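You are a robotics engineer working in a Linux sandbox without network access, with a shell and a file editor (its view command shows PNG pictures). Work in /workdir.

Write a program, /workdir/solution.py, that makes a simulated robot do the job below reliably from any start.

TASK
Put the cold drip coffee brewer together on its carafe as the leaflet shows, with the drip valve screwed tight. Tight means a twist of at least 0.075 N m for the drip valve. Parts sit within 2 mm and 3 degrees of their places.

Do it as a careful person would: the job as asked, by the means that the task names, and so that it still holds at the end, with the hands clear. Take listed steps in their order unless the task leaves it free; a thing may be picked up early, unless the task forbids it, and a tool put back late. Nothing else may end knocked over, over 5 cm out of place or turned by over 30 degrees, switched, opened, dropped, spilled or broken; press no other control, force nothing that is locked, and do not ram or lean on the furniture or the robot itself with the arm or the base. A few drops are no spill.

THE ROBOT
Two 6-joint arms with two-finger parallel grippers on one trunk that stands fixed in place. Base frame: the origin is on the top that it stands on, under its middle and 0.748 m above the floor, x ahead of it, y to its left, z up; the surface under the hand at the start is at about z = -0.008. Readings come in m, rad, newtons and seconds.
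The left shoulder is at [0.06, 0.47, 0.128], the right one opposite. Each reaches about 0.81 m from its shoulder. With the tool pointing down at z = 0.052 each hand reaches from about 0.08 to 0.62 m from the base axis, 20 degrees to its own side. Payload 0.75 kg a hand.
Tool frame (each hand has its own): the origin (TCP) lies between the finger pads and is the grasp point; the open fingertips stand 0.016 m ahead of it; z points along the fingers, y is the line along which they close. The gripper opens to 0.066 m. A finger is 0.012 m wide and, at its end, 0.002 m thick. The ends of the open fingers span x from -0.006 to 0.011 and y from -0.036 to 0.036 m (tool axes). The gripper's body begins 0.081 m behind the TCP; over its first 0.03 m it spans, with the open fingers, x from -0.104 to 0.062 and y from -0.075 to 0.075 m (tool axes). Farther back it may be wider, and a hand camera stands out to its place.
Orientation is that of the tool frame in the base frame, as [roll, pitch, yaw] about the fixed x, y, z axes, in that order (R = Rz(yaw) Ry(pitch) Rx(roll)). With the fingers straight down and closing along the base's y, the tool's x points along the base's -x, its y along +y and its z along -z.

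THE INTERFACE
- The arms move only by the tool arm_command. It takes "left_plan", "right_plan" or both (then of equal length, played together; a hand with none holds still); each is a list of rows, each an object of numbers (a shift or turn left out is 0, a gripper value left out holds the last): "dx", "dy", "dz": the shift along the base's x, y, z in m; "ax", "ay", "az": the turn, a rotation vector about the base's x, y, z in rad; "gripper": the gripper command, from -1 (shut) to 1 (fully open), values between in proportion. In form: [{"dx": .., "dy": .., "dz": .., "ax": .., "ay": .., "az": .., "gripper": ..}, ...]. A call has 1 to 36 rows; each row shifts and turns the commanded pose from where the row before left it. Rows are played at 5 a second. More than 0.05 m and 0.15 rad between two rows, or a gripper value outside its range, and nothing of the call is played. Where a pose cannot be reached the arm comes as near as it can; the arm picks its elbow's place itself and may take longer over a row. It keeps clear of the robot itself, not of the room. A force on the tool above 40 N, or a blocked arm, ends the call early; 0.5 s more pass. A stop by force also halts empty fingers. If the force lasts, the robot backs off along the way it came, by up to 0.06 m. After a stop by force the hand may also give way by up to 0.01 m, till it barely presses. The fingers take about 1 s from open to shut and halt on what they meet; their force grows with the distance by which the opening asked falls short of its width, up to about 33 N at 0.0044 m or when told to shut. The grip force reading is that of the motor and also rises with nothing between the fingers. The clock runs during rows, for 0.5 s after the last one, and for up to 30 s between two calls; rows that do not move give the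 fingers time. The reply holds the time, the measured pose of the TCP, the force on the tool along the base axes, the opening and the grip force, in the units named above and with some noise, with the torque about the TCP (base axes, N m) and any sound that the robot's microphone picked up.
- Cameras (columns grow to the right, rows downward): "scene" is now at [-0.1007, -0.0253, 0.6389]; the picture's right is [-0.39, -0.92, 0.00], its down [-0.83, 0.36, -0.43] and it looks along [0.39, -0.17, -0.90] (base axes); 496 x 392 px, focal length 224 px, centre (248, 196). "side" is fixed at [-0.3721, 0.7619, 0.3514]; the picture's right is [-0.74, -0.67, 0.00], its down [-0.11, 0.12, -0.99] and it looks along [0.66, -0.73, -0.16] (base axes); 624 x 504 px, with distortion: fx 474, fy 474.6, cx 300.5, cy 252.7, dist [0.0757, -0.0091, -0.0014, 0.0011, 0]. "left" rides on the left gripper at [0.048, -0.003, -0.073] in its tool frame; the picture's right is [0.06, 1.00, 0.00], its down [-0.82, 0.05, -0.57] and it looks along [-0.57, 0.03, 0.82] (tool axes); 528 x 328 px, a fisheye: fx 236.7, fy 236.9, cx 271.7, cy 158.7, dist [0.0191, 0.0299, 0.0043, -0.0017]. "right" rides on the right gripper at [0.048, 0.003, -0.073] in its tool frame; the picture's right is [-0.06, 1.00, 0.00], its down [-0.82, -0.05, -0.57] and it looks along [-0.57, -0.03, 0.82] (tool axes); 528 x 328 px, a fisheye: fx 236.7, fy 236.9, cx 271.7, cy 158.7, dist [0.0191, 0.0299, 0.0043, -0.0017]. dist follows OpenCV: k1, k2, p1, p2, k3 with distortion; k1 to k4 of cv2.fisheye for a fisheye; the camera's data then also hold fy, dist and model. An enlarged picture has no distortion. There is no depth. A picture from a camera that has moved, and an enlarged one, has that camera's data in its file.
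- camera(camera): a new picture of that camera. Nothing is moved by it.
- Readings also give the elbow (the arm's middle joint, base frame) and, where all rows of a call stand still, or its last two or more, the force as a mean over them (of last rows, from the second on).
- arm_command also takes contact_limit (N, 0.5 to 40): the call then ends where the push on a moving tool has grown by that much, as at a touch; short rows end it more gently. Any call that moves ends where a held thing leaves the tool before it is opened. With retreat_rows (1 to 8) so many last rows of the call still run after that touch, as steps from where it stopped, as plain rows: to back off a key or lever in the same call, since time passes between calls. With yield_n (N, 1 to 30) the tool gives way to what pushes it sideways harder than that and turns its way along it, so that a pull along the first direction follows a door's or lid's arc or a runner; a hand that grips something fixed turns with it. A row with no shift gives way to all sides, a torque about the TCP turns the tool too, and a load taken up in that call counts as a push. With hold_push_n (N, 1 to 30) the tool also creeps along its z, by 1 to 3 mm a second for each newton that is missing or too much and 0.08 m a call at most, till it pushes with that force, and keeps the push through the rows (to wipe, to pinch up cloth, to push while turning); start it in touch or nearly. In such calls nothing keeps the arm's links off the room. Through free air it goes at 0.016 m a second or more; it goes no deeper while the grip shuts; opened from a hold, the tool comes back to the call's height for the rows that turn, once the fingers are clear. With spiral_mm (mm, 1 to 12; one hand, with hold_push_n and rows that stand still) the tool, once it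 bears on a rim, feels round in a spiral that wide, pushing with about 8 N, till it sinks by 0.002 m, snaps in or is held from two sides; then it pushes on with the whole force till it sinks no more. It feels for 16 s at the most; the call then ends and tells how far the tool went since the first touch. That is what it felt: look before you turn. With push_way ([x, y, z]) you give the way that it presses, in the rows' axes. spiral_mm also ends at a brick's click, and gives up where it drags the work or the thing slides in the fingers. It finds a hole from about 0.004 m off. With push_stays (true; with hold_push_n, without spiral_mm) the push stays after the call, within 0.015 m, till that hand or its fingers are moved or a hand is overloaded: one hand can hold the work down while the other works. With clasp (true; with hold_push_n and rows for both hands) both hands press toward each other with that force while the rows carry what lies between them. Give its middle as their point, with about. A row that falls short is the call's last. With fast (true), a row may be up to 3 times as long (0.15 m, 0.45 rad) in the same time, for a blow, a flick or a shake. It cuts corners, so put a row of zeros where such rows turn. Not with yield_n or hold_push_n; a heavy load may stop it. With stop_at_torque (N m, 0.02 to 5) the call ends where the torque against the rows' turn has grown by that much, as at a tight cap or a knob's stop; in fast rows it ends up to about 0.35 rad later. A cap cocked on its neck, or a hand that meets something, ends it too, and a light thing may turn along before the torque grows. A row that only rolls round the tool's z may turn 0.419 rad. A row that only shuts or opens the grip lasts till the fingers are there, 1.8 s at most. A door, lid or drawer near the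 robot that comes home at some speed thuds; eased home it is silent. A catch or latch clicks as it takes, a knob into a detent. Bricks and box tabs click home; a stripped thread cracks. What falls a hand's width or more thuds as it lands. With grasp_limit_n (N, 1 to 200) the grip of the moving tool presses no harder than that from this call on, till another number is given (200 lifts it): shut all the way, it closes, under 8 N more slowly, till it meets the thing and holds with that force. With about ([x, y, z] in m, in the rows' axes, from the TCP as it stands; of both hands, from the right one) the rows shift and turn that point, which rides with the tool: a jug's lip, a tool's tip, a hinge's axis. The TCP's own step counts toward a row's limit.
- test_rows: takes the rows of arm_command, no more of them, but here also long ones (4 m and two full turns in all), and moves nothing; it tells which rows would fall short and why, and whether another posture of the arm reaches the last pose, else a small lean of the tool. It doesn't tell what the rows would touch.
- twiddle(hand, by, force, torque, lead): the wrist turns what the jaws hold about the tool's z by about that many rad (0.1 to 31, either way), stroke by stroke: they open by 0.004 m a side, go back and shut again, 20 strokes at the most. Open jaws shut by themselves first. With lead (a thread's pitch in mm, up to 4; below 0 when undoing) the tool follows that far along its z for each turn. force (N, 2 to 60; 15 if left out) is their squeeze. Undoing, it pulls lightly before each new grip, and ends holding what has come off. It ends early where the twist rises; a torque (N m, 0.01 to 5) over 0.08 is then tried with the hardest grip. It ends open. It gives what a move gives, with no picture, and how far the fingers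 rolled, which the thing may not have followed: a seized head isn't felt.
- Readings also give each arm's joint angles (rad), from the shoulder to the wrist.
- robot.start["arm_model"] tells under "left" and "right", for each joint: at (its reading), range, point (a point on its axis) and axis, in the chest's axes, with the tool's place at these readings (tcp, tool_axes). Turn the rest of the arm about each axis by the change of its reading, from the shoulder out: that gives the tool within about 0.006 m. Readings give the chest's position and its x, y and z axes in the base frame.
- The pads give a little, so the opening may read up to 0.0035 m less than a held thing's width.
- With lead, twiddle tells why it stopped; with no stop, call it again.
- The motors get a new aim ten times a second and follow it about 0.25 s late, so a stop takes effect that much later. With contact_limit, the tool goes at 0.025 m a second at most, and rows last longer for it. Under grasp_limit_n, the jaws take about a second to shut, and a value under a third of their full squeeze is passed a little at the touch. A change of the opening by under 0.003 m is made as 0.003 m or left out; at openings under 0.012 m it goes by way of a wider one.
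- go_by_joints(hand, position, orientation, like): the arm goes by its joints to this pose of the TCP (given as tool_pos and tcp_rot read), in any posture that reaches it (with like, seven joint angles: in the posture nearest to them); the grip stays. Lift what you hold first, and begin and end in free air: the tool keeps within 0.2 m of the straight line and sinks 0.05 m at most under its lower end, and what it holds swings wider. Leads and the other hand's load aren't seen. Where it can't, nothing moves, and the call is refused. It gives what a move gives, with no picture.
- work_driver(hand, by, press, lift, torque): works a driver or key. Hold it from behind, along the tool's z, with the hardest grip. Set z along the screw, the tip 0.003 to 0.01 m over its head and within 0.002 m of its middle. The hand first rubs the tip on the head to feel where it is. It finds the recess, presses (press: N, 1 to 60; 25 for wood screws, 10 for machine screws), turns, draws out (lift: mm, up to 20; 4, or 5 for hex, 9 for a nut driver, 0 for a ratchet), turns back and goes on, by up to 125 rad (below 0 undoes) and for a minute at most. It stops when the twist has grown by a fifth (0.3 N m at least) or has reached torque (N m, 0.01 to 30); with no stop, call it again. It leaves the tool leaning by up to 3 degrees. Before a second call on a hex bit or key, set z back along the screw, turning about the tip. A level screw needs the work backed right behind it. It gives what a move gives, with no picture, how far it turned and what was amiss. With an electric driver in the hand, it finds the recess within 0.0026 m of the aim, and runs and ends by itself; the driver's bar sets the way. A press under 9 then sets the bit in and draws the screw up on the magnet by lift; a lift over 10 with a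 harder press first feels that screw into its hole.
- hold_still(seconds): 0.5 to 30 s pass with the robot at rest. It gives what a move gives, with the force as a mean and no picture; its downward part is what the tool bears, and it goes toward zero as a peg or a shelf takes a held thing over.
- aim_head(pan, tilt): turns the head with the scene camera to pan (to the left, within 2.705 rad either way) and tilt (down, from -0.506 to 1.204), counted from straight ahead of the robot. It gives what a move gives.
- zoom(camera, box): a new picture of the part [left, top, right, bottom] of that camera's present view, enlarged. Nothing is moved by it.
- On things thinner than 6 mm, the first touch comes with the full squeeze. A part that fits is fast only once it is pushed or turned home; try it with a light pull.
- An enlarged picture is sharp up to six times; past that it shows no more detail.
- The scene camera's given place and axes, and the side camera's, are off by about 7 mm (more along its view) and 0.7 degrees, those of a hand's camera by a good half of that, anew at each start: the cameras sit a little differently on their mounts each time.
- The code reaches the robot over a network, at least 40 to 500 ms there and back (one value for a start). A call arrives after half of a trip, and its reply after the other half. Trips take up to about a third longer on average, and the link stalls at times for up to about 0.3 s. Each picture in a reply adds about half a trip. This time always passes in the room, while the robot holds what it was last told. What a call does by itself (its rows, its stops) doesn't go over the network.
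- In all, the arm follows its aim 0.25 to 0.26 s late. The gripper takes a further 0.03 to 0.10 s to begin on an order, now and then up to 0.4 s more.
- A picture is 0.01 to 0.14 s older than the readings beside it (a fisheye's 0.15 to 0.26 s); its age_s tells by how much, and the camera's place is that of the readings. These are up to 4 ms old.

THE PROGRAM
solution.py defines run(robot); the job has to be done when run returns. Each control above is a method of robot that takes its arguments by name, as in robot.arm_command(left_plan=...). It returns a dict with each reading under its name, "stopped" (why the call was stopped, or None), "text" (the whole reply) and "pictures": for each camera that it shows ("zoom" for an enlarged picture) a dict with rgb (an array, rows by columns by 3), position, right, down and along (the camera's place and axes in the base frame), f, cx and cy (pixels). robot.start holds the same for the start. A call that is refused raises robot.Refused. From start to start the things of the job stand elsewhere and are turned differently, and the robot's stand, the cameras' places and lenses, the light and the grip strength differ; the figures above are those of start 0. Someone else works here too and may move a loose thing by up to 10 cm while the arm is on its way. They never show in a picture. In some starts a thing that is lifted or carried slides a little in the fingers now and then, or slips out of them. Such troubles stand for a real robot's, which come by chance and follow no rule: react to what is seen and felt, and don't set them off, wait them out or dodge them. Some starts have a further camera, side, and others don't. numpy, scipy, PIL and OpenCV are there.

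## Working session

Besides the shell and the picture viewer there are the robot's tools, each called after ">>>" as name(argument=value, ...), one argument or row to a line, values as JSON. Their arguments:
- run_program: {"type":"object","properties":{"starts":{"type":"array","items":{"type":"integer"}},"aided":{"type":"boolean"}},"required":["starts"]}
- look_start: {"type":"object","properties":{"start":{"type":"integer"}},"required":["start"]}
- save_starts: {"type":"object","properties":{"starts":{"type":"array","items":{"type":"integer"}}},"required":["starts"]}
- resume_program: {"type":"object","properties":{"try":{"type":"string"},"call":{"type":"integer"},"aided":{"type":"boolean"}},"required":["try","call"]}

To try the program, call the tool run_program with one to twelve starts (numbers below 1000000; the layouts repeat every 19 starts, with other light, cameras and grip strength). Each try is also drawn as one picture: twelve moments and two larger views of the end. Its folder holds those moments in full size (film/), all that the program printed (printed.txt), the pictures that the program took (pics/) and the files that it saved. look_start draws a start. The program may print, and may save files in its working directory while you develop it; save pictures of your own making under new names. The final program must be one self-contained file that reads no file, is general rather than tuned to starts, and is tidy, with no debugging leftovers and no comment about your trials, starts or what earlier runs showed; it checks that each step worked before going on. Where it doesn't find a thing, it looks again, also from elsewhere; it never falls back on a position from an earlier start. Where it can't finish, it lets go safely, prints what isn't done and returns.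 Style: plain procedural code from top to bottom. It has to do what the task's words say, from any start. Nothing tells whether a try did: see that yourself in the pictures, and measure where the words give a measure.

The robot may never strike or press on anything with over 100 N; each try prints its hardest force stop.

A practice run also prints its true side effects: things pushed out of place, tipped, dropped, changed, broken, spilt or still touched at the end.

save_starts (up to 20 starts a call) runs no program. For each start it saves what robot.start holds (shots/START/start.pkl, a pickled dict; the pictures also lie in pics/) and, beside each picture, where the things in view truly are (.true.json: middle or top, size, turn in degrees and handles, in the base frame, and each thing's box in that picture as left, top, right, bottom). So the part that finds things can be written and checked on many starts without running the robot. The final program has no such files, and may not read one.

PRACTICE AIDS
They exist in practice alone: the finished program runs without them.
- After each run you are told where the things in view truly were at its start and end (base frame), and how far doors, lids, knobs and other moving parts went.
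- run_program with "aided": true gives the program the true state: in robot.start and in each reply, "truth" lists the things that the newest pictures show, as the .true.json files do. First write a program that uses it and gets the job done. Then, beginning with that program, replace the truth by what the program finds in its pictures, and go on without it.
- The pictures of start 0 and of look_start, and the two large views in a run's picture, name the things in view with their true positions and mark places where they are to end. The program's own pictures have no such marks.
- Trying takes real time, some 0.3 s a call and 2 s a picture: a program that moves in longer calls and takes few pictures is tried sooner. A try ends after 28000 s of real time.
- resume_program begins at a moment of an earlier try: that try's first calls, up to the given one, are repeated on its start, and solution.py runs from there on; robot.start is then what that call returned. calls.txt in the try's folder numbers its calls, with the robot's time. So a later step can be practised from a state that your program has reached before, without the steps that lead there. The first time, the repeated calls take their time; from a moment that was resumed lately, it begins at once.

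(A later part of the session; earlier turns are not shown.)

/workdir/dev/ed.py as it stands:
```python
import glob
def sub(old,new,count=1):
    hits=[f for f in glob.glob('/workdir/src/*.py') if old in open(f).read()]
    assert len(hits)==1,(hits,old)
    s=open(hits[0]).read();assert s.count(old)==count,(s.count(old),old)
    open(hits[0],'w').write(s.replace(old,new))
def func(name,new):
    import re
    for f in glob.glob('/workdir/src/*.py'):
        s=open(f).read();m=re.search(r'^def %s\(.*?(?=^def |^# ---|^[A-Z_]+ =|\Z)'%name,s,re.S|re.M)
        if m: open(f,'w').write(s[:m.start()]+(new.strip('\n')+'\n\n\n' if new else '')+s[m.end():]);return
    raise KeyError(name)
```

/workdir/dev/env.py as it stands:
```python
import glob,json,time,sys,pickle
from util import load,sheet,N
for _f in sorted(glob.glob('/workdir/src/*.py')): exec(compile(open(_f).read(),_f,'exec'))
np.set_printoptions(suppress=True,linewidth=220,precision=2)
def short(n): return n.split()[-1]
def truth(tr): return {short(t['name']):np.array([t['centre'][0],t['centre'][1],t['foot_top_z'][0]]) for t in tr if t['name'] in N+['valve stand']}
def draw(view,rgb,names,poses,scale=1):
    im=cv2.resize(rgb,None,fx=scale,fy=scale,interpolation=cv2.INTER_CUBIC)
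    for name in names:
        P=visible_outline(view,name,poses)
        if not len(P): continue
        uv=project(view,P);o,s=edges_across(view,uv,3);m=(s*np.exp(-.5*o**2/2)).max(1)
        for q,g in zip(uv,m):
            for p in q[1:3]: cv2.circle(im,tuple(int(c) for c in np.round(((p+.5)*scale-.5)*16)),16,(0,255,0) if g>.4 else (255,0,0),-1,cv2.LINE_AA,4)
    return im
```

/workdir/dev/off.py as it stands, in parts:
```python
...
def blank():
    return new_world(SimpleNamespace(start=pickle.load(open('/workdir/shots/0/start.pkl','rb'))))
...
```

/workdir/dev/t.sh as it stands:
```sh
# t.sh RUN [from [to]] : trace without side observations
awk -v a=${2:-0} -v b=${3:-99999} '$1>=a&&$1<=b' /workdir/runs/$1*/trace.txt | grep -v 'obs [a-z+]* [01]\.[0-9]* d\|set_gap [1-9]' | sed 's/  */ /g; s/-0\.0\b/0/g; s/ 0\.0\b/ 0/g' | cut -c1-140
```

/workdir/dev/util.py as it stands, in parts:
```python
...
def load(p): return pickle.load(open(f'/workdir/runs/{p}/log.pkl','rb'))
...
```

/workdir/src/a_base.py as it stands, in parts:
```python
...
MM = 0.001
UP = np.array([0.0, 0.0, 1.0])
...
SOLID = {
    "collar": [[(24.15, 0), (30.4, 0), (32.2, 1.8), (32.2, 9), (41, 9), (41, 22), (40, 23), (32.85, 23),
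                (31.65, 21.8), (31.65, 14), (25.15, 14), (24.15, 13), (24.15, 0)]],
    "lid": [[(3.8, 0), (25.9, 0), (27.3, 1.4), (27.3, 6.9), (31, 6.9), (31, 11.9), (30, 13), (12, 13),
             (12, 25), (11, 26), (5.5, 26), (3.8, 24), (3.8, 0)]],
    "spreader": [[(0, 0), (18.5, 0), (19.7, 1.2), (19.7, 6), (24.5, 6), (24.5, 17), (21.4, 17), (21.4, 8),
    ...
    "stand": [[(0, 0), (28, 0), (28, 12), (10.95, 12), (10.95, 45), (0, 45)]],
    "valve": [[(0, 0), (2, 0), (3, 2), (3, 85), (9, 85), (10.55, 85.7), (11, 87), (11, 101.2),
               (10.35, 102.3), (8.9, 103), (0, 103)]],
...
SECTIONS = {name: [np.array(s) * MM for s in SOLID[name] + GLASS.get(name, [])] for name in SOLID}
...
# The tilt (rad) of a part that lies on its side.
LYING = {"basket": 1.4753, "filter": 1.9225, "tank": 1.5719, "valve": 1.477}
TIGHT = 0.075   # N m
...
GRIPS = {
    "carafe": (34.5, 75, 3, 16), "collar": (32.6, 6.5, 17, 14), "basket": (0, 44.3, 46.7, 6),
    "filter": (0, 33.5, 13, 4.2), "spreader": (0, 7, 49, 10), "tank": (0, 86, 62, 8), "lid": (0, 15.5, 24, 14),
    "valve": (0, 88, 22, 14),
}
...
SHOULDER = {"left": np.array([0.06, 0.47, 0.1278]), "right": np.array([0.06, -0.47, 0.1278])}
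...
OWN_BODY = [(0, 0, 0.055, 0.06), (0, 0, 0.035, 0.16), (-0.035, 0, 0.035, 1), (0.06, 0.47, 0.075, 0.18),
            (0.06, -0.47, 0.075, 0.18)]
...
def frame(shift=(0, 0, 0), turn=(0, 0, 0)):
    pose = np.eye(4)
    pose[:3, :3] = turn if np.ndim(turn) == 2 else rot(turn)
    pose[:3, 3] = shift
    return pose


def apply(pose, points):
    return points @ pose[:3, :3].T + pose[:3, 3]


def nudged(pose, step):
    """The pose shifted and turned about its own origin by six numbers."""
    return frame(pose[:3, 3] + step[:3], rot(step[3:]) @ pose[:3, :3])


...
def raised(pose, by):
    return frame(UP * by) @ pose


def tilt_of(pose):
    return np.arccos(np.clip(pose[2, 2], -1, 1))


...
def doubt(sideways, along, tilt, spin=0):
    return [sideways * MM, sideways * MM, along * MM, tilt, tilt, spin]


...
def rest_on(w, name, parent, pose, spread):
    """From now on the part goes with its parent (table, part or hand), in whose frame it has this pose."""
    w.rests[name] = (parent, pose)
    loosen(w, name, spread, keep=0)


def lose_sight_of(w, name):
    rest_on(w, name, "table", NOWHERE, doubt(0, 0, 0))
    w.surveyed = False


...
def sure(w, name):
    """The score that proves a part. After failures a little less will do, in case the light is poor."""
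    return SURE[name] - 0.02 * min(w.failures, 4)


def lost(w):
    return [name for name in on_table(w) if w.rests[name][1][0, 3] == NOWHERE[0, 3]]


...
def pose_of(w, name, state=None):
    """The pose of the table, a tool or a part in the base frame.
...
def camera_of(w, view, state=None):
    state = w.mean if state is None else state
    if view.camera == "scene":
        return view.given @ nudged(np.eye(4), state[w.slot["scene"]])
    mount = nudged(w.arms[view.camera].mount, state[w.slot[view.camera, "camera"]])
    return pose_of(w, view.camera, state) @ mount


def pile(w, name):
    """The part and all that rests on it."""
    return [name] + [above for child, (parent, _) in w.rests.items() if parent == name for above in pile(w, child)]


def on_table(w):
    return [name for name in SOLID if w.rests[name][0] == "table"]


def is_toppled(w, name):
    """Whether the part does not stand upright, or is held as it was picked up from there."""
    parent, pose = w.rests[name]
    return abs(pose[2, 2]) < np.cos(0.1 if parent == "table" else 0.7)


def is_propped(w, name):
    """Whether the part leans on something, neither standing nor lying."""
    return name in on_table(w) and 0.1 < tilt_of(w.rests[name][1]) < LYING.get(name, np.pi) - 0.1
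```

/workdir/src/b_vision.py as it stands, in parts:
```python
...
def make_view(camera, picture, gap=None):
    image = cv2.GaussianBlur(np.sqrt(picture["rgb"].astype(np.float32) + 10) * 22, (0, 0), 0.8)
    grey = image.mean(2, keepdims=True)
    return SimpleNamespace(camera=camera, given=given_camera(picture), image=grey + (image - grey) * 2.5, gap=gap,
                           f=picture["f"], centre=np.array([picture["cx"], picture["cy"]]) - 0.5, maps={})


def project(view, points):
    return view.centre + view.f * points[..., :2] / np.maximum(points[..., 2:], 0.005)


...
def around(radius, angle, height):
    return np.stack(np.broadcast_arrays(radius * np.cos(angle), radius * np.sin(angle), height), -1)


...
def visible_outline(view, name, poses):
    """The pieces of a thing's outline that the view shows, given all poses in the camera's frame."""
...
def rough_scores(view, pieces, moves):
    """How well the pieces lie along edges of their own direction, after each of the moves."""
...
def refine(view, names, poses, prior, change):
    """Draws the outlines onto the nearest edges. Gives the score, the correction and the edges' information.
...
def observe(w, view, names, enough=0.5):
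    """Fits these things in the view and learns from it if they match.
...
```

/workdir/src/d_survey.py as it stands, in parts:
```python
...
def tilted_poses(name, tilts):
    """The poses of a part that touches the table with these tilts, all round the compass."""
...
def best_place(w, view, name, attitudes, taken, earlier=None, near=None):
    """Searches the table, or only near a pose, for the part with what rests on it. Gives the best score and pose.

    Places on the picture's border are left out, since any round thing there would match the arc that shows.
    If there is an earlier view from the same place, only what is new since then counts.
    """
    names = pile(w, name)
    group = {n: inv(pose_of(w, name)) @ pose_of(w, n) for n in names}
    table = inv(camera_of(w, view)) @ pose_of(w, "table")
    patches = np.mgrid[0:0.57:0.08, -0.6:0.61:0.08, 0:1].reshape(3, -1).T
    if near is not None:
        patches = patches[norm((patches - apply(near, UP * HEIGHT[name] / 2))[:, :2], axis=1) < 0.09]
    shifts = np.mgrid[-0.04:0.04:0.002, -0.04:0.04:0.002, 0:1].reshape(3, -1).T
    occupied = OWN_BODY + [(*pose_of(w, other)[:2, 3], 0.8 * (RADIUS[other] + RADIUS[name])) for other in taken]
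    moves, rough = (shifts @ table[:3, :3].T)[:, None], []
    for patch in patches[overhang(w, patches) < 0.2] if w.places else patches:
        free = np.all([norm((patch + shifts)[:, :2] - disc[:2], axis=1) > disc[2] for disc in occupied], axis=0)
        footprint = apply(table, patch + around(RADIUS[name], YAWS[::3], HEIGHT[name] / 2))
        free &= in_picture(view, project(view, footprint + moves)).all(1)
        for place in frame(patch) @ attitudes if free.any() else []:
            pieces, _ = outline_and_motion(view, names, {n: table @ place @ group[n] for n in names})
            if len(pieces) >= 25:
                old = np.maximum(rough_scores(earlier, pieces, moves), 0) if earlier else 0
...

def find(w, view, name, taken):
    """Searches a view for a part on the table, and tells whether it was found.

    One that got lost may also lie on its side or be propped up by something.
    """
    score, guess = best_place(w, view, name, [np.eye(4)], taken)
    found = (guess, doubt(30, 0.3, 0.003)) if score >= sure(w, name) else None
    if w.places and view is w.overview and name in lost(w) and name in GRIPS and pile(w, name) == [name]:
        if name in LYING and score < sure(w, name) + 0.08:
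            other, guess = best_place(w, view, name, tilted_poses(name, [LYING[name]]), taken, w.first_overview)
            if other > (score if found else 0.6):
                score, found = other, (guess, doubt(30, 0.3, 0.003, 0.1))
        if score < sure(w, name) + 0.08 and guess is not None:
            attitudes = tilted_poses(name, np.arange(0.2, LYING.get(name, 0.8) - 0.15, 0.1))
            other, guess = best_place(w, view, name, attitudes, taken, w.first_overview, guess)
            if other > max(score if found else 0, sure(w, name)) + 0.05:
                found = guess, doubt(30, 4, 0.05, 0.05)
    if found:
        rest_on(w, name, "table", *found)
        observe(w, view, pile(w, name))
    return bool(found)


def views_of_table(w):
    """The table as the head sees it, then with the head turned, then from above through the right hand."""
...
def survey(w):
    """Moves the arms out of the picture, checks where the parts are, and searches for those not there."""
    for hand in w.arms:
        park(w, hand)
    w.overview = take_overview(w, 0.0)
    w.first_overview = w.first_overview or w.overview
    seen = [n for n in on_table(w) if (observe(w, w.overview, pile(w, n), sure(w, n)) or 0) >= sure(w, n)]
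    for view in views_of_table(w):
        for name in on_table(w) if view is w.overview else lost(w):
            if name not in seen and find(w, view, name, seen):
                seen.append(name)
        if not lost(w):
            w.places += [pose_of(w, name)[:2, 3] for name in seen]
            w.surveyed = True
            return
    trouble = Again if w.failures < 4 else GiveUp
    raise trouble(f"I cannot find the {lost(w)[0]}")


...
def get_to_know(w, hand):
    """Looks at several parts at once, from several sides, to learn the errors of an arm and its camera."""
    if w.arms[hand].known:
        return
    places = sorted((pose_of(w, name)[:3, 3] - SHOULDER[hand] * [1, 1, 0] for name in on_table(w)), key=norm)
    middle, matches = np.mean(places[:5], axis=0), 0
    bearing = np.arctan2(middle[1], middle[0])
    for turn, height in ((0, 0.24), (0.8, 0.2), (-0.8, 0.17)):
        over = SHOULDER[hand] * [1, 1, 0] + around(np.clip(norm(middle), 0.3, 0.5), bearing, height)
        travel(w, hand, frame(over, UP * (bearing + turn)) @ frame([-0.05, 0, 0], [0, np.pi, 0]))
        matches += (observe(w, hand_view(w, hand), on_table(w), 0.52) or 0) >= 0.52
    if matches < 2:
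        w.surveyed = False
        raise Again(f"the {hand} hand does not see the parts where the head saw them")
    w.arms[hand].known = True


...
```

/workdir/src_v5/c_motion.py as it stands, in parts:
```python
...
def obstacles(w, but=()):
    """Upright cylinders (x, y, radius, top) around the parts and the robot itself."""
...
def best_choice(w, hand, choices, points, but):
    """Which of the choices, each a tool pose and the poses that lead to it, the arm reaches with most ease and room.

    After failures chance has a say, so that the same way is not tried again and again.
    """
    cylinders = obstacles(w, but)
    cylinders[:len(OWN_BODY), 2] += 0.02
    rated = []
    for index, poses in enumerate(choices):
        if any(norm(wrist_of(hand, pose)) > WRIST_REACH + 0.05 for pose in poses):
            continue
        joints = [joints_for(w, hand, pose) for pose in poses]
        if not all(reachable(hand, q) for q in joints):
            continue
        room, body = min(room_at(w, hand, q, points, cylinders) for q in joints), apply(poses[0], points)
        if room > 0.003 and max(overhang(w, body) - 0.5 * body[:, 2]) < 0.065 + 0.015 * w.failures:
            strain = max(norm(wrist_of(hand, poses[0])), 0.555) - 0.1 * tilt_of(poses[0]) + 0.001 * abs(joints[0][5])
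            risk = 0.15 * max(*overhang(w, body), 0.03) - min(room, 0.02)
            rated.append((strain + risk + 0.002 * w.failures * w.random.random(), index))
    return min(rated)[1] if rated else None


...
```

>>> run_program(
  starts=[68,72,73,79],
)

```text
start 68: the program ran to its end; ended at 1085 s after 661 calls; force stops 2, the hardest at 40 N; side effects: none; picture: runs/050_start68/film.png
truly, at the start (base frame, m): glass carafe middle [0.159, 0.059, 0.035], turned 164.0 degrees; wooden collar middle [0.362, -0.086, 0.004], turned -71.0 degrees; grounds basket middle [0.352, 0.022, 0.019], turned -19.0 degrees; mesh filter middle [0.373, 0.156, 0.013], turned -66.0 degrees; drip spreader middle [0.161, 0.182, 0.001], turned -46.0 degrees; drip tank middle [0.209, -0.068, 0.046], turned 90.0 degrees; wooden tank lid middle [0.334, -0.204, 0.006], turned 169.0 degrees; drip valve middle [0.203, -0.306, 0.048], turned 114.0 degrees; ball top middle [0.413, 0.27, 0.017], turned 82.0 degrees; small orange button middle [0.326, 0.288, 0.005], turned 82.0 degrees; small black button middle [0.265, 0.296, 0.005], turned 82.0 degrees; dust washer middle [0.422, 0.335, 0.014], turned 82.0 degrees; small black button middle [0.334, 0.349, 0.005], turned 82.0 degrees; peg board middle [0.422, 0.333, 0.005], turned -98.0 degrees; small orange button middle [0.274, 0.357, 0.005], turned 82.0 degrees; shaft sleeve middle [0.43, 0.392, 0.015], turned 82.0 degrees
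truly, at the end (base frame, m): glass carafe middle [0.117, -0.166, 0.035], turned 101.0 degrees; wooden collar middle [0.117, -0.166, 0.081], turned -172.0 degrees; grounds basket middle [0.116, -0.166, 0.07], turned -90.0 degrees; mesh filter middle [0.116, -0.166, 0.067], turned -103.0 degrees; drip spreader middle [0.116, -0.166, 0.099], turned -36.0 degrees; drip tank middle [0.117, -0.166, 0.137], turned 87.0 degrees; wooden tank lid middle [0.118, -0.166, 0.196], turned 121.0 degrees; drip valve middle [0.117, -0.166, 0.179], turned 159.0 degrees; small black button middle [0.282, 0.417, 0.005], turned 82.0 degrees; valve stand middle [0.202, -0.306, 0.015], turned -67.0 degrees; small black button middle [0.342, 0.409, 0.005], turned 82.0 degrees; small orange button middle [0.274, 0.357, 0.005], turned 82.0 degrees; small black button middle [0.334, 0.349, 0.005], turned 82.0 degrees; small black button middle [0.265, 0.296, 0.005], turned 82.0 degrees; shaft sleeve middle [0.43, 0.392, 0.015], turned 82.0 degrees; arcade stick case middle [0.392, 0.604, 0.038], turned -98.0 degrees
Not done: screw the valve tight (test over).
Not done: clear the hands (test over).
real 1397 s, calls 885 s

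start 72: the program ran to its end; ended at 1285 s after 683 calls; force stops 0; side effects: none; picture: runs/050_start72/film.png
truly, at the start (base frame, m): glass carafe middle [0.205, -0.105, 0.039], turned -40.0 degrees; wooden collar middle [0.252, 0.026, 0.008], turned -84.0 degrees; grounds basket middle [0.335, -0.077, 0.023], turned 5.0 degrees; mesh filter middle [0.259, 0.209, 0.017], turned 19.0 degrees; drip spreader middle [0.425, 0.15, 0.005], turned -179.0 degrees; drip tank middle [0.414, -0.176, 0.05], turned 18.0 degrees; wooden tank lid middle [0.431, 0.013, 0.01], turned -44.0 degrees; drip valve middle [0.233, -0.288, 0.052], turned 59.0 degrees; ball top middle [0.398, 0.272, 0.021], turned 89.0 degrees; valve stand middle [0.234, -0.288, 0.019], turned -121.0 degrees; small orange button middle [0.309, 0.281, 0.009], turned 89.0 degrees; small black button middle [0.248, 0.283, 0.009], turned 89.0 degrees; dust washer middle [0.4, 0.338, 0.018], turned 89.0 degrees; small black button middle [0.311, 0.342, 0.009], turned 89.0 degrees; peg board middle [0.4, 0.336, 0.009], turned -91.0 degrees; brewer leaflet middle [0.628, -0.079, 0.129], turned -91.0 degrees
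truly, at the end (base frame, m): glass carafe middle [0.205, -0.105, 0.039], turned -40.0 degrees; wooden collar middle [0.205, -0.105, 0.085], turned -91.0 degrees; grounds basket middle [0.205, -0.104, 0.074], turned -105.0 degrees; mesh filter middle [0.204, -0.105, 0.071], turned 146.0 degrees; drip spreader middle [0.205, -0.105, 0.103], turned 167.0 degrees; drip tank middle [0.205, -0.104, 0.141], turned 16.0 degrees; wooden tank lid middle [0.205, -0.104, 0.2], turned -40.0 degrees; drip valve middle [0.205, -0.104, 0.183], turned 88.0 degrees; small black button middle [0.251, 0.405, 0.009], turned 89.0 degrees; small black button middle [0.312, 0.403, 0.009], turned 89.0 degrees; small orange button middle [0.25, 0.344, 0.009], turned 89.0 degrees; small black button middle [0.311, 0.342, 0.009], turned 89.0 degrees; valve stand middle [0.233, -0.289, 0.019], turned -121.0 degrees; shaft sleeve middle [0.401, 0.396, 0.019], turned 89.0 degrees; arcade stick case middle [0.341, 0.603, 0.042], turned -91.0 degrees; small black button middle [0.248, 0.283, 0.009], turned 89.0 degrees
Not done: screw the valve tight (test over).
Not done: clear the hands (test over).
real 1522 s, calls 993 s

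start 73: the program ran to its end; ended at 1432 s after 710 calls; force stops 0; side effects: none; picture: runs/050_start73/film.png
truly, at the start (base frame, m): glass carafe middle [0.377, -0.1, 0.043], turned -128.0 degrees; wooden collar middle [0.325, 0.077, 0.012], turned -105.0 degrees; grounds basket middle [0.438, 0.13, 0.026], turned 123.0 degrees; mesh filter middle [0.46, 0.043, 0.02], turned 112.0 degrees; drip spreader middle [0.214, 0.088, 0.009], turned 67.0 degrees; drip tank middle [0.214, -0.165, 0.053], turned -2.0 degrees; wooden tank lid middle [0.14, -0.036, 0.013], turned -169.0 degrees; drip valve middle [0.327, -0.28, 0.056], turned 121.0 degrees; small orange button middle [0.32, 0.301, 0.013], turned 87.0 degrees; ball top middle [0.408, 0.289, 0.025], turned 87.0 degrees; small black button middle [0.259, 0.304, 0.013], turned 87.0 degrees; small black button middle [0.323, 0.361, 0.013], turned 87.0 degrees; dust washer middle [0.412, 0.355, 0.021], turned 87.0 degrees; valve stand middle [0.328, -0.279, 0.023], turned -59.0 degrees; small orange button middle [0.262, 0.365, 0.013], turned 87.0 degrees; peg board middle [0.412, 0.353, 0.013], turned -93.0 degrees
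truly, at the end (base frame, m): glass carafe middle [0.195, -0.301, 0.043], turned -130.0 degrees; wooden collar middle [0.195, -0.3, 0.089], turned -57.0 degrees; grounds basket middle [0.195, -0.299, 0.077], turned -107.0 degrees; mesh filter middle [0.195, -0.299, 0.074], turned 47.0 degrees; drip spreader middle [0.195, -0.299, 0.106], turned 57.0 degrees; drip tank middle [0.195, -0.3, 0.144], turned 159.0 degrees; wooden tank lid middle [0.195, -0.299, 0.203], turned -148.0 degrees; drip valve middle [0.289, -0.097, 0.008], turned 37.0 degrees; tea set leaflet middle [0.419, -0.599, 0.133], turned -93.0 degrees; small black button middle [0.259, 0.304, 0.013], turned 87.0 degrees; small orange button middle [0.32, 0.301, 0.013], turned 87.0 degrees; valve stand middle [0.327, -0.28, 0.023], turned -59.0 degrees; ball top middle [0.408, 0.289, 0.025], turned 87.0 degrees; tea strainer middle [0.088, -0.636, 0.014], turned -93.0 degrees; small orange button middle [0.262, 0.365, 0.013], turned 87.0 degrees; small black button middle [0.323, 0.361, 0.013], turned 87.0 degrees
Not done: fit the valve, screw the valve tight (the left hand does not see the parts where the head saw them).
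Not done: clear the hands (test over).
real 1854 s, calls 1055 s

start 79: the program ran to its end; ended at 1101 s after 700 calls; force stops 2, the hardest at 61 N; side effects: wj tank lid is still touched; picture: runs/050_start79/film.png
truly, at the start (base frame, m): glass carafe middle [0.343, 0.034, 0.041], turned -132.0 degrees; wooden collar middle [0.107, 0.099, 0.01], turned -92.0 degrees; grounds basket middle [0.25, -0.087, 0.025], turned 64.0 degrees; mesh filter middle [0.205, 0.195, 0.018], turned 172.0 degrees; drip spreader middle [0.133, -0.013, 0.007], turned 99.0 degrees; drip tank middle [0.407, -0.326, 0.051], turned 76.0 degrees; wooden tank lid middle [0.314, -0.173, 0.011], turned -8.0 degrees; drip valve middle [0.268, -0.31, 0.054], turned 116.0 degrees; tea set leaflet middle [0.434, -0.636, 0.131], turned -88.0 degrees; ball top middle [0.345, 0.248, 0.023], turned 92.0 degrees; brewer leaflet middle [0.564, -0.099, 0.131], turned -85.0 degrees; valve stand middle [0.269, -0.31, 0.021], turned -64.0 degrees; small orange button middle [0.256, 0.252, 0.011], turned 92.0 degrees; small black button middle [0.195, 0.25, 0.011], turned 92.0 degrees; dust washer middle [0.343, 0.314, 0.019], turned 92.0 degrees; peg board middle [0.343, 0.312, 0.011], turned -88.0 degrees
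truly, at the end (base frame, m): glass carafe middle [0.144, -0.171, 0.041], turned -168.0 degrees; wooden collar middle [0.144, -0.17, 0.087], turned 106.0 degrees; grounds basket middle [0.143, -0.17, 0.076], turned -39.0 degrees; mesh filter middle [0.143, -0.169, 0.072], turned -102.0 degrees; drip spreader middle [0.143, -0.17, 0.104], turned 179.0 degrees; drip tank middle [0.144, -0.169, 0.142], turned 179.0 degrees; wooden tank lid middle [0.143, -0.169, 0.201], turned 23.0 degrees; drip valve middle [0.252, -0.083, 0.006], turned 54.0 degrees; valve stand middle [0.268, -0.311, 0.021], turned -65.0 degrees; small black button middle [0.252, 0.374, 0.011], turned 92.0 degrees; arcade stick case middle [0.269, 0.575, 0.044], turned -88.0 degrees; small black button middle [0.191, 0.372, 0.011], turned 92.0 degrees; shaft sleeve middle [0.341, 0.372, 0.021], turned 92.0 degrees; small black button middle [0.254, 0.313, 0.011], turned 92.0 degrees; small orange button middle [0.193, 0.311, 0.011], turned 92.0 degrees; dust washer middle [0.343, 0.314, 0.019], turned 92.0 degrees
Not done: fit the valve, screw the valve tight (stopped in row 25 (right hand): the force on the tool passed its limit at 61 N (the readings are from after the stop); the commanded pose is now the measured one).
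Not done: clear the hands (test over).
real 1500 s, calls 887 s
```

```bash
cd /workdir/dev && n=$(grep -n "STEP ('fit_part', 'valve')" ../runs/050_start79/trace.txt | awk -F: '{print $2}' | awk '{print $1}'); sh t.sh 050_start79 $n | grep -v 'obs right\|settle\|get_to_know' | sed -n '10,120p'; sh t.sh 050_start68 | grep -B3 '!!' | grep -v 'test drop' | grep -B3 '!!'
```

```text
 536 obs valve 0.94 0.94 d [-0.1 0.1 0.4] on right [0.2 0.2 0.3] ax [1.2 -0.2]
 538 obs valve 0.97 0.97 d [0.3 0.2 0.1] on right [0.2 0.1 0.3] ax [1.4 -0.3]
 539 travel [309 -116 94][2.7 -2.4 1.6][-0.4 -0.6 0.1] n=1
 542 back_off
 546 survey
 547 travel [250 -470 298][-1.4 0.6 -1.7][0.2 0.4 -0.1] n=1
 560 search valve 1 scene 0.55 [182 -230]
 560 search valve 65 scene 0.61 [253 -189]
 560 search valve 505 scene 0.71 [199 -245]
 560 pick left valve
 560 !! Again('I cannot get at the valve')
 560 back_off
 564 survey
 577 search valve 1 scene 0.55 [182 -230]
 577 pick left valve
 577 !! Again('I cannot get at the valve')
 577 back_off
 581 survey
 594 search stand 1 scene 0.82 [268 -298]
 594 search valve 1 scene 0.52 [172 -126]
 594 search valve 65 scene 0.58 [275 -184]
 594 search valve 505 scene 0.69 [255 -185]
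 594 search carafe 1 scene 0.77 [154 -162]
 607 search valve 1 scene 0.57 [140 -206]
 620 search valve 1 scene 0.64 [-4 56]
 621 travel [360 -400 300][1.8 -2.4 -0.4][0.2 0.2 -0.2] n=1
 622 search valve 1 right 0.54 [518 -232]
 623 travel [360 -200 300][-0.2 -1.0 2.5][0.1 -0.1 0.1] n=1
 624 search valve 1 right 0.53 [504 -240]
 625 travel [250 -80 300][-2.7 -2.5 4.4][0.5 -0.2 -0.4] n=1
 626 search valve 1 right 0.52 [494 -240]
 627 travel [200 -300 300][-0.2 2.2 -1.0][-0.3 0.5 0] n=1
 628 search valve 1 right 0.70 [596 -74]
 628 pick right valve
 629 travel [309 -215 240][0.9 0.3 0][0.1 -0.1 0] n=1
 631 travel [345 -230 200][0.9 0 4.3][0.3 -0.6 0.2] n=1
 633 travel [294 -180 170][-1.4 -0.5 -0.4][-0.1 -0.2 0.5] n=1
 634 !! Again('I cannot get at the valve')
 634 back_off
 638 survey
 639 travel [250 -470 298][-1.3 2.1 -0.5][0.1 -0.2 0.1] n=1
 652 search valve 1 scene 0.50 [186 -230]
 652 pick right valve
 652 !! Again('I cannot get at the valve')
 652 back_off
 656 survey
 669 search valve 1 scene 0.52 [186 -230]
 669 pick right valve
 669 !! Again('I cannot get at the valve')
 669 back_off
 673 survey
 686 search stand 1 scene 0.82 [268 -298]
 686 search valve 1 scene 0.55 [130 -194]
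 686 search valve 65 scene 0.57 [273 -191]
 686 search valve 505 scene 0.73 [177 -218]
 686 search carafe 1 scene 0.77 [152 -160]
 686 pick right valve
 687 travel [189 -256 240][0.8 2.2 0.1][-0.3 -0.1 0.5] n=1
 689 travel [227 -261 200][1.5 0 1.3][0.0 0.2 -0.4] n=1
 691 !! Again('stopped in row 25 (right hand): the force on the tool passed its limit at 61 N (the readings are from after the stop); the co
 691 back_off
 695 pick right valve
 696 travel [186 -254 240][1.4 -0.2 -1.1][-0.3 0 0.1] n=1
 698 travel [225 -259 200][-0.5 1.4 -2.2][0 -0.1 -0.1] n=1
 700 !! Again('stopped in row 25 (right hand): the force on the tool passed its limit at 61 N (the readings are from after the stop); the co
 53 obs collar 0.87 0.87 d [0.2 0.2 0] on table [365.7 -86.0 -0.2] ax [0.1 0]
 55 settle [0.1 -0.1 -0.2][0.3 -0.3 -0.2] n=1
 58 lower [1.7 0.5 11.1][0.5 -0.3 0.1] n=3
 58 !! Again('the fingers met something over the collar')
--
 305 set_down right
 306 travel [178 14 74][1.4 0 11.9][-1.5 -0.3 -0.6] n=1
 307 obs filter 0.85 0.84 d [0 0 0] on right [3.9 0.1 0.2] ax [-54.0 -0.9]
 308 !! Again('stopped in row 5 (right hand): the force on the tool passed its limit at 40 N (the readings are from after the stop); the com
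--
 313 set_down right
 314 travel [178 14 74][1.1 1.4 10.8][-2.1 -0.2 -1.4] n=1
 315 obs filter 0.86 0.62 d [-0.1 0 0] on right [3.9 0.1 0.2] ax [-54.0 -1.0]
 316 !! Again('stopped in row 5 (right hand): the force on the tool passed its limit at 40 N (the readings are from after the stop); the com
```

```bash
cd /workdir/dev && n=$(grep -n "STEP ('fit_part', 'valve')" ../runs/050_start73/trace.txt | awk -F: '{print $2}' | awk '{print $1}'); sh t.sh 050_start73 $n | grep -v 'obs right\|settle\|get_to_know\|back_off' | sed -n '10,90p'
```

```text
 550 obs valve 0.90 0.91 d [0.5 0.6 0.3] on right [-1.2 -0.3 -0.5] ax [0.5 1.4]
 552 obs valve 0.89 0.89 d [0.1 -0.4 0] on right [-1.2 -0.2 -0.5] ax [0.2 1.3]
 553 travel [308 -159 104][-0.5 -0.2 -0.5][-0.1 -0.2 0.2] n=1
 560 survey
 561 travel [250 -470 298][-0.3 1.0 -0.8][0.2 0.1 0.6] n=1
 574 search valve 1 scene 0.58 [218 -370]
 574 search valve 65 scene 0.69 [268 -430]
 574 search valve 505 scene 0.74 [305 -389]
 574 pick right valve
 575 travel [230 -384 81][-0.7 -0.5 0.9][0.0 -0.1 -0.1] n=1
 576 obs valve 0.03 0.04 d [0.0 0 0] on table [281.8 -446.4 2.8] ax [-36.4 43.9]
 576 !! Again('the valve is not where it was')
 580 survey
 581 travel [250 -470 298][0.3 -0.6 1.2][0 -0.3 0.2] n=1
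 594 search valve 1 scene 0.61 [218 -370]
 594 search valve 65 scene 0.71 [268 -430]
 594 search valve 505 scene 0.77 [315 -388]
 594 pick right valve
 595 travel [255 -362 130][-0.3 0.9 0.1][0.1 0.1 -0.1] n=1
 596 obs valve 0.27 0.25 d [0.0 0 0] on table [314.9 -388.3 1.6] ax [-41.1 18.1]
 596 !! Again('the valve is not where it was')
 601 travel [250 -470 298][0 0.7 -0.1][0.0 -0.1 -0.1] n=1
 601 survey
 614 search stand 1 scene 0.89 [334 -278]
 614 search valve 1 scene 0.60 [250 -404]
 614 search valve 65 scene 0.70 [284 -439]
 614 search valve 505 scene 0.79 [319 -386]
 614 search carafe 1 scene 0.80 [198 -298]
 614 pick right valve
 615 travel [267 -329 240][0.8 -1.1 0.5][-0.1 0.2 0.2] n=1
 617 travel [299 -350 200][0.3 -0.9 -0.5][0 0 -0.2] n=1
 619 travel [259 -291 170][0.1 1.4 -1.4][-0.1 0.2 0.1] n=1
 621 travel [250 -371 132][0 -0.5 0][-0.1 0.1 -0.1] n=1
 622 obs valve 0.17 0.20 d [0.0 0 0] on table [314.9 -385.6 3.9] ax [-43.2 13.1]
 622 !! Again('the valve is not where it was')
 626 survey
 627 travel [250 -470 298][-0.1 1.2 0.2][0 -0.1 -0.1] n=1
 640 search valve 1 scene 0.62 [218 -372]
 640 search valve 65 scene 0.71 [260 -424]
 640 search valve 505 scene 0.78 [278 -434]
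 640 pick right valve
 641 travel [259 -366 123][-0.7 0.1 -0.3][0.1 -0.1 0.2] n=1
 642 obs valve 0.35 0.40 d [0.0 0 0] on table [277.8 -433.7 1.7] ax [-13.1 46.4]
 642 !! Again('the valve is not where it was')
 646 survey
 647 travel [250 -470 298][-1.1 -0.7 0.3][-0.1 0 -0.3] n=1
 660 search valve 1 scene 0.63 [218 -372]
 660 search valve 65 scene 0.71 [280 -448]
 660 search valve 505 scene 0.77 [278 -434]
 660 pick right valve
 661 travel [259 -366 123][-0.7 0.4 0.3][-0.1 -0.1 0.5] n=1
 662 obs valve 0.32 0.42 d [0.0 0 0] on table [277.8 -433.7 1.7] ax [-13.1 46.4]
 662 !! Again('the valve is not where it was')
 667 travel [250 -470 298][-0.4 -0.3 -0.2][-0.1 -0.1 -0.2] n=1
 667 survey
 680 search stand 1 scene 0.88 [334 -278]
 680 search valve 1 scene 0.62 [222 -370]
 680 search valve 65 scene 0.72 [284 -446]
 680 search valve 505 scene 0.77 [317 -386]
 680 search carafe 1 scene 0.79 [198 -298]
 680 pick left valve
 681 travel [172 34 240][0.1 2.4 1.8][0.1 0.1 -0.1] n=1
 682 obs left 0.98 [7.1 -2.7 -6.5 1.8 1.8 -4.3]
 683 travel [141 11 200][-1.1 -0.2 1.1][0.2 0 0] n=1
 684 obs left 0.99 [7.0 -2.8 -6.6 1.8 2.6 -5.8]
 685 travel [210 28 170][-0.2 -0.1 -2.3][0 -0.1 0.3] n=1
 686 obs left 0.98 [7.0 -2.9 -6.6 1.6 3.2 -6.6]
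 686 !! Again('the left hand does not see the parts where the head saw them')
 690 survey
 691 travel [250 470 298][0.9 -1.6 0.2][0 -0.1 -0.4] n=1
 704 pick left valve
 705 travel [172 34 240][0.2 1.3 1.0][0.3 0 0] n=1
 706 obs left 0.99 [6.9 -3.0 -6.6 1.2 3.6 -7.3]
 707 travel [141 11 200][0.0 0.1 1.0][-0.2 0.1 -0.3] n=1
 708 obs left 0.99 [6.9 -3.0 -6.6 1.0 3.9 -7.6]
 709 travel [210 28 170][1.3 1.0 -1.0][0.3 0.1 0.2] n=1
 710 obs left 0.98 [6.9 -3.0 -6.7 0.9 4.0 -7.9]
 710 !! Again('the left hand does not see the parts where the head saw them')
```

```bash
cd /workdir/dev && cat > lg.py <<'E'
from off import *
def load_run(run):
    L=pickle.load(open('/workdir/runs/%s/log.pkl'%run,'rb'))
    return L,[None]+[l for l in L if l[0] not in('obs','drive','start','resume')]
def ov(calls,call):
    T=[calls[c][2]['pictures']['zoom'] for c in range(call+1,call+13)]
    rgb=np.vstack([np.hstack([t['rgb'] for t in T[i:i+4]]) for i in (0,4,8)])
    return make_view('scene',{**T[0],'rgb':rgb}),rgb
E
cat > c68.py <<'E'
from lg import *
L,C=load_run('050_start68')
for c in (305,306,308,314,316):
    o=C[c][2];print(c,C[c][0],o['right_tool_pos'],o['right_tcp_rot'],o['right_wrist_force'],o['right_wrist_torque'],o['right_elbow'],o['right_joint angles'])
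R=Rotation.from_euler('xyz',C[306][2]['right_tcp_rot']).as_matrix();print(R)
ims=[cv2.resize(C[307][2]['pictures']['zoom']['rgb'],(480,300))]
del L,C
for r,c in (('73',562),('79',548)):
    L,C=load_run('050_start'+r);ims.append(cv2.resize(ov(C,c)[1][350:850,800:1600],(480,300)))
Image.fromarray(np.hstack(ims)).save('/tmp/o.png')
E
python c68.py; sh t.sh 050_start68 316 345 | grep -v 'obs right\|settle' | head -20
```

```text
 316 !! Again('stopped in row 5 (right hand): the force on the tool passed its limit at 40 N (the readings are from after the stop); the com
 316 back_off
 322 travel [165 15 143][0.8 -0.9 -11.2][-0.5 -0.2 -0.3] n=1
 333 lower [0.0 0.7 27.2][0.7 0.2 -0.2] n=11
 333 let_go right
 338 travel [250 -470 298][-0.5 -0.3 -2.3][0.2 0.6 0.3] n=2
 338 surveyTraceback (most recent call last):
  File "/workdir/dev/c68.py", line 4, in <module>
    o=C[c][2];print(c,C[c][0],o['right_tool_pos'],o['right_tcp_rot'],o['right_wrist_force'],o['right_wrist_torque'],o['right_elbow'],o['right_joint angles'])
                              ~^^^^^^^^^^^^^^^^^^
KeyError: 'right_tool_pos'
```

View /tmp/o.png

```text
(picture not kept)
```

```bash
cd /workdir/dev && sed -i 's/(305,306,308,314,316)/(306,308,314,316,333)/' c68.py && python c68.py; ls ../runs/050_start68/film
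```

```text
306 arm_command [0.1888, 0.0135, 0.1033] [-3.018, 1.302, -0.035] [-0.2, -1.0, 15.5] [-1.12, -0.8, 0.69] [0.2181, -0.2459, 0.2649] [0.956, 0.911, 0.0, 1.03, 1.14, 1.871, -2.103]
308 arm_command [0.1897, 0.0176, 0.1] [-3.093, 1.299, -0.134] [4.5, 6.1, 0.7] [-0.01, 0.06, 0.12] [0.218, -0.246, 0.2642] [0.956, 0.915, 0.0, 1.03, 1.145, 1.85, -2.08]
314 arm_command [0.1886, 0.0149, 0.1022] [-3.06, 1.304, -0.089] [6.1, 6.2, 21.2] [-1.79, -1.42, 0.72] [0.217, -0.2471, 0.265] [0.956, 0.909, 0.0, 1.038, 1.145, 1.859, -2.093]
316 arm_command [0.1881, 0.0192, 0.1002] [-3.093, 1.295, -0.136] [-0.2, 1.4, -1.1] [0.01, -0.16, -0.21] [0.2171, -0.2449, 0.264] [0.96, 0.915, 0.0, 1.028, 1.145, 1.843, -2.077]
333 arm_command [0.1761, 0.0171, 0.0567] [-3.052, 1.283, -0.112] [-10.5, -18.4, 12.1] [-0.03, -0.08, -0.04] [0.216, -0.24, 0.2561] [0.976, 0.942, 0.0, 1.124, 1.124, 1.759, -2.194]
[[ 0.27 -0.15 -0.95]
 [-0.01 -0.99  0.16]
 [-0.96 -0.03 -0.26]]
00_0s.png
01_52s.png
02_78s.png
03_121s.png
04_152s.png
05_250s.png
06_315s.png
07_437s.png
08_567s.png
09_809s.png
10_951s.png
11_1085s.png
```

View /tmp/o.png

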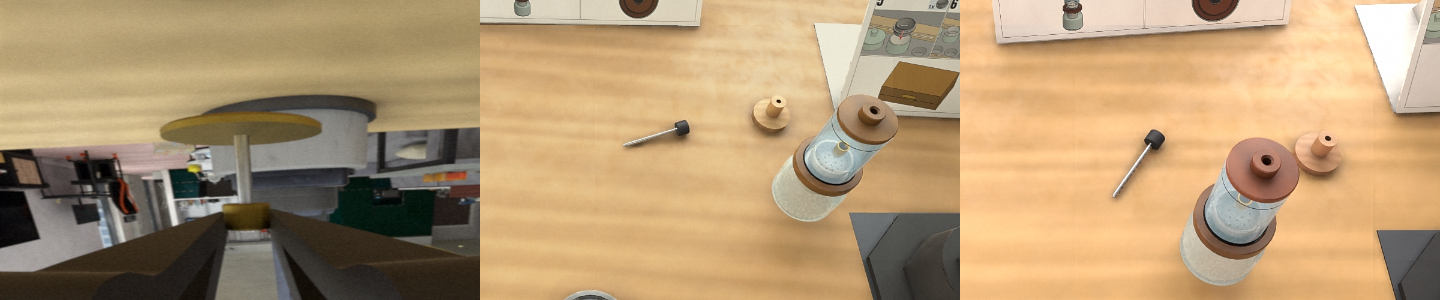

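```bash
cd /workdir/dev && cat > b73.py <<'E'
from lg import *
for r,c in (('73',562),('79',548)):
    run='050_start'+r;L,C=load_run(run)
    w=blank();vars(w).update(pickle.loads(pickle.load(open('/workdir/runs/%s/snap.pkl'%run,'rb'))['fit_part','valve']))
    w.first_overview,rgb0=ov(C,next(i for i in range(1,20) if C[i][0]=='aim_head'));w.overview,rgb=ov(C,c)
    lose_sight_of(w,'valve');w.failures=1
    pickle.dump((w,rgb0,rgb),open('/tmp/w%s.pkl'%r,'wb'));del L,C
E
python b73.py; cat > c73.py <<'E'
from off import *
att=tilted_poses('valve',[LYING['valve']])
ims=[]
for r,xy in (('72',(.149,-.289)),('73',(.289,-.097)),('79',(.252,-.083))):
    w,rgb0,rgb=pickle.load(open('/tmp/w%s.pkl'%r,'rb'));v=w.overview
    s,p=best_place(w,v,'valve',att,['stand','carafe'],w.first_overview,frame([xy[0],xy[1]+.02,0]))
    print(s,p[:3,3] if p is not None else None)
    table=inv(camera_of(w,v))@pose_of(w,'table')
    prior=np.diag(np.square(doubt(8,8,0)))+np.diag(np.square(doubt(1,1,.015,.06)))
    s,c,_=refine(v,['valve'],{'valve':table@p},prior,np.zeros(6));print(s)
    P=nudged(table@p,c);im=draw(v,rgb,['valve'],{'valve':P},3)
    pieces=visible_outline(v,'valve',{'valve':P});print(len(pieces),rough_scores(v,pieces,np.zeros((1,1,3))))
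    x,y=map(int,3*project(v,apply(P,UP*.05)));ims.append(im[y-200:y+200,x-200:x+200])
Image.fromarray(np.hstack(ims)).save('/tmp/o.png')
E
python c73.py
```

```text
0.6734183615105277 [ 0.2  -0.31  0.  ]
0.6823920835604296
56 [0.43]
0.6447158218322735 [ 0.27 -0.05  0.  ]
0.6389429814925608
58 [0.39]
0.6348288153672808 [ 0.21 -0.06  0.  ]
0.546376184727265
66 [0.27]
```

View /tmp/o.png

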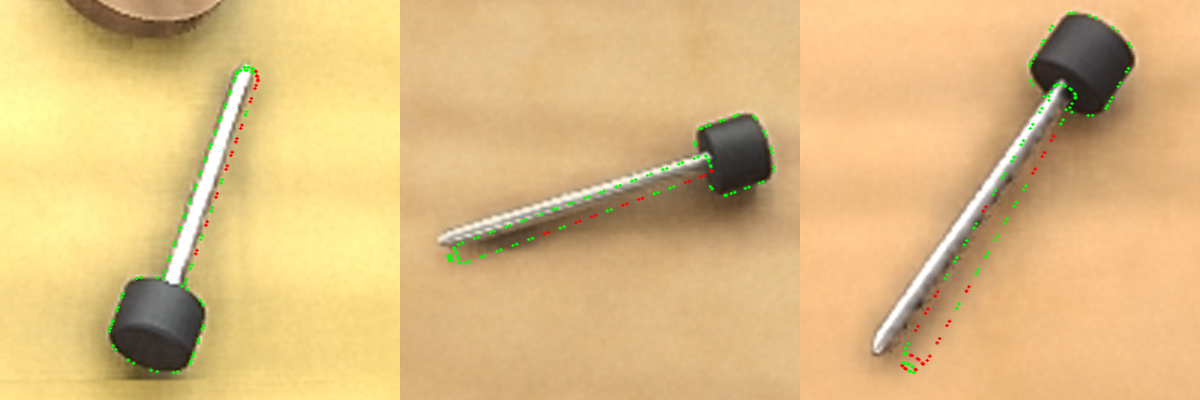

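```bash
cd /workdir/dev && cat > c73.py <<'E'
from off import *
W=[(pickle.load(open('/tmp/w%s.pkl'%r,'rb')),xy) for r,xy in (('72',(.149,-.289)),('73',(.289,-.097)),('79',(.252,-.083)))]
base=SOLID['valve'][0]
for R,tip in ((2.25,(.8,3)),(2.5,(.8,3)),(2.5,(1,4)),(2.5,(1,2)),(2.75,(.8,3)),(3,(.8,3)),(2.5,(.8,3))):
  SECTIONS['valve']=[np.array([(0,0),(tip[0],0),(R,tip[1]),(R,85)]+base[4:])*MM]
  att=tilted_poses('valve',[LYING['valve']]);ims=[];out=[]
  for (w,rgb0,rgb),xy in W:
    v=w.overview
    s,p=best_place(w,v,'valve',att,['stand','carafe'],w.first_overview,frame([xy[0],xy[1]+.02,0]))
    table=inv(camera_of(w,v))@pose_of(w,'table')
    prior=np.diag(np.square(doubt(8,8,0)))+np.diag(np.square(doubt(1,1,.015,.06)))
    s,c,_=refine(v,['valve'],{'valve':table@p},prior,np.zeros(6));out.append(s)
    P=nudged(table@p,c);im=draw(v,rgb,['valve'],{'valve':P},3)
    x,y=map(int,3*project(v,apply(P,UP*.05)));ims.append(im[y-200:y+200,x-200:x+200])
    P=inv(camera_of(w,v))@raised(pose_of(w,'stand'),.0037)
    out.append(refine(w.first_overview,['valve'],{'valve':P,'stand':inv(camera_of(w,v))@pose_of(w,'stand')},np.diag(np.square(doubt(2,2,.02,.02))),np.zeros(6))[0])
  print(R,tip,np.array(out))
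Image.fromarray(np.hstack(ims)).save('/tmp/o.png')
E
python c73.py
```

```text
2.25 (0.8, 3) [0.82 0.86 0.8  0.89 0.77 0.83]
2.5 (0.8, 3) [0.76 0.92 0.77 0.93 0.77 0.91]
2.5 (1, 4) [0.73 0.92 0.76 0.94 0.8  0.9 ]
2.5 (1, 2) [0.76 0.92 0.76 0.93 0.8  0.9 ]
2.75 (0.8, 3) [0.69 0.95 0.74 0.96 0.74 0.95]
3 (0.8, 3) [0.66 0.96 0.68 0.94 0.65 0.95]
2.5 (0.8, 3) [0.76 0.92 0.77 0.93 0.77 0.91]
```

View /tmp/o.png

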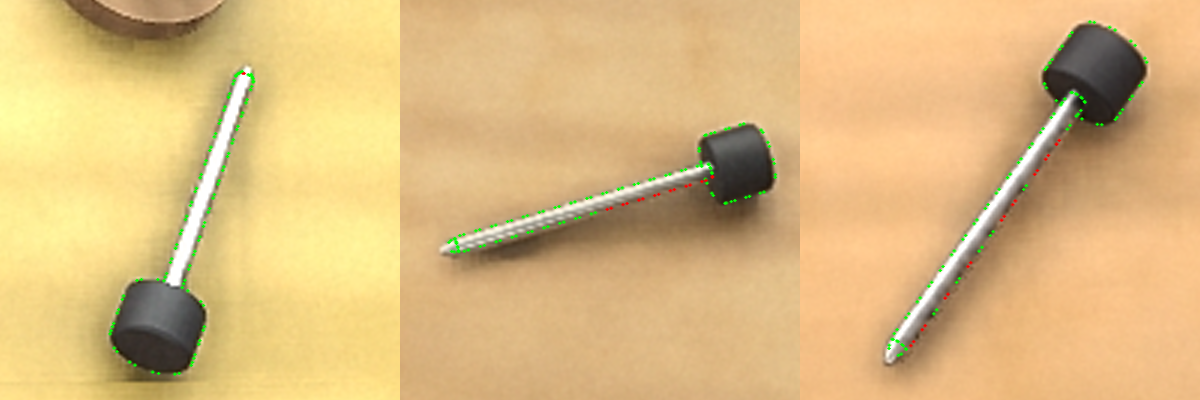

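```bash
cd /workdir/dev && python - <<'E'
from ed import *
sub('[[(0, 0), (2, 0), (3, 2), (3, 85),','[[(0, 0), (1, 0), (2.65, 2.5), (2.65, 85),')
sub('"valve": 1.477}','"valve": 1.472}')
sub('''    moves, rough = (shifts @''','''    eye = camera_of(w, view)[:3, 3]
    for x, y, radius, top in obstacles(w, names)[len(OWN_BODY):] if earlier else []:
        stretch = eye[2] / (eye[2] - top)
        occupied.append((*(eye[:2] + ([x, y] - eye[:2]) * stretch), radius * stretch + 0.01))
    moves, rough = (shifts @''')
sub('''only what is new since then counts.
''','''only what is new since then counts, and nothing behind other parts.
''')
func('find','''
def find(w, view, name, taken):
    """Searches a view for a part on the table, and tells whether it was found.

    One that got lost may also lie on its side or be propped up by something. The valve cannot stand by itself.
    """
    score, guess = best_place(w, view, name, [np.eye(4)], taken) if name != "valve" else (0, None)
    found = (guess, doubt(30, 0.3, 0.003)) if score >= sure(w, name) else None
    earlier = w.first_overview if view is w.overview else None
    if w.places and (earlier or view.camera in w.arms) and name in lost(w) and pile(w, name) == [name]:
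        if name in LYING and score < sure(w, name) + 0.08:
            other, guess = best_place(w, view, name, tilted_poses(name, [LYING[name]]), taken, earlier)
            if other > (score if found else 0.6):
                score, found = other, (guess, doubt(30, 0.3, 0.003, 0.1))
        if earlier and name in GRIPS and score < sure(w, name) + 0.08 and guess is not None:
            attitudes = tilted_poses(name, np.arange(0.2, LYING.get(name, 0.8) - 0.15, 0.1))
            other, guess = best_place(w, view, name, attitudes, taken, earlier, guess)
            if other > max(score if found else 0, sure(w, name)) + 0.05:
                found = guess, doubt(30, 4, 0.05, 0.05)
    if found:
        rest_on(w, name, "table", *found)
        observe(w, view, pile(w, name))
    return bool(found)
''')
sub('''        for name in on_table(w) if view is w.overview else lost(w):
''','''        for name in sorted(on_table(w) if view is w.overview else lost(w), key=lambda n: -len(pile(w, n))):
''')
sub('''    for turn, height in ((0, 0.24), (0.8, 0.2), (-0.8, 0.17)):
        over = SHOULDER[hand] * [1, 1, 0] + around(np.clip(norm(middle), 0.3, 0.5), bearing, height)
''','''    highest = max(0.11, *obstacles(w)[len(OWN_BODY):, 3])
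    for turn, above in ((0, 0.13), (0.8, 0.09), (-0.8, 0.06)):
        over = SHOULDER[hand] * [1, 1, 0] + around(np.clip(norm(middle), 0.3, 0.5), bearing, highest + above)
''')
sub('''    cylinders[:len(OWN_BODY), 2] += 0.02
''','''    cylinders[:len(OWN_BODY), 2] += 0.02
    if w.arms[hand].held and is_toppled(w, w.arms[hand].held):
        cylinders[:, 2] += 0.015
''')
E
awk 'length>120' ../src/*.py
cat > c72.py <<'E'
from off import *
_bp=best_place
def bp(w,view,name,att,*a):
    r=_bp(w,view,name,att,*a);print(name,len(att),'%.2f'%r[0],*((apply(r[1],UP*.05), tilt_of(r[1])) if r[1] is not None else ()));return r
find.__globals__['best_place']=bp
for r in ('72','73','79'):
    w,rgb0,rgb=pickle.load(open('/tmp/w%s.pkl'%r,'rb'));v=w.overview
    print(find(w,v,'valve',['stand','carafe']),apply(pose_of(w,'valve'),UP*.05),is_propped(w,'valve'))
E
python c72.py
```

```text
valve 65 0.74 [ 0.16 -0.29  0.01] 1.472
valve 505 0.70 [ 0.13 -0.27  0.04] 0.8000000000000002
True [ 0.16 -0.29  0.  ] False
valve 65 0.75 [ 0.29 -0.09  0.01] 1.472
valve 505 0.71 [ 0.28 -0.09  0.02] 1.2000000000000006
True [ 0.29 -0.09  0.01] False
valve 65 0.77 [ 0.26 -0.08  0.01] 1.472
valve 505 0.66 [ 0.24 -0.07  0.03] 1.0000000000000002
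True [ 0.26 -0.08  0.  ] False
```

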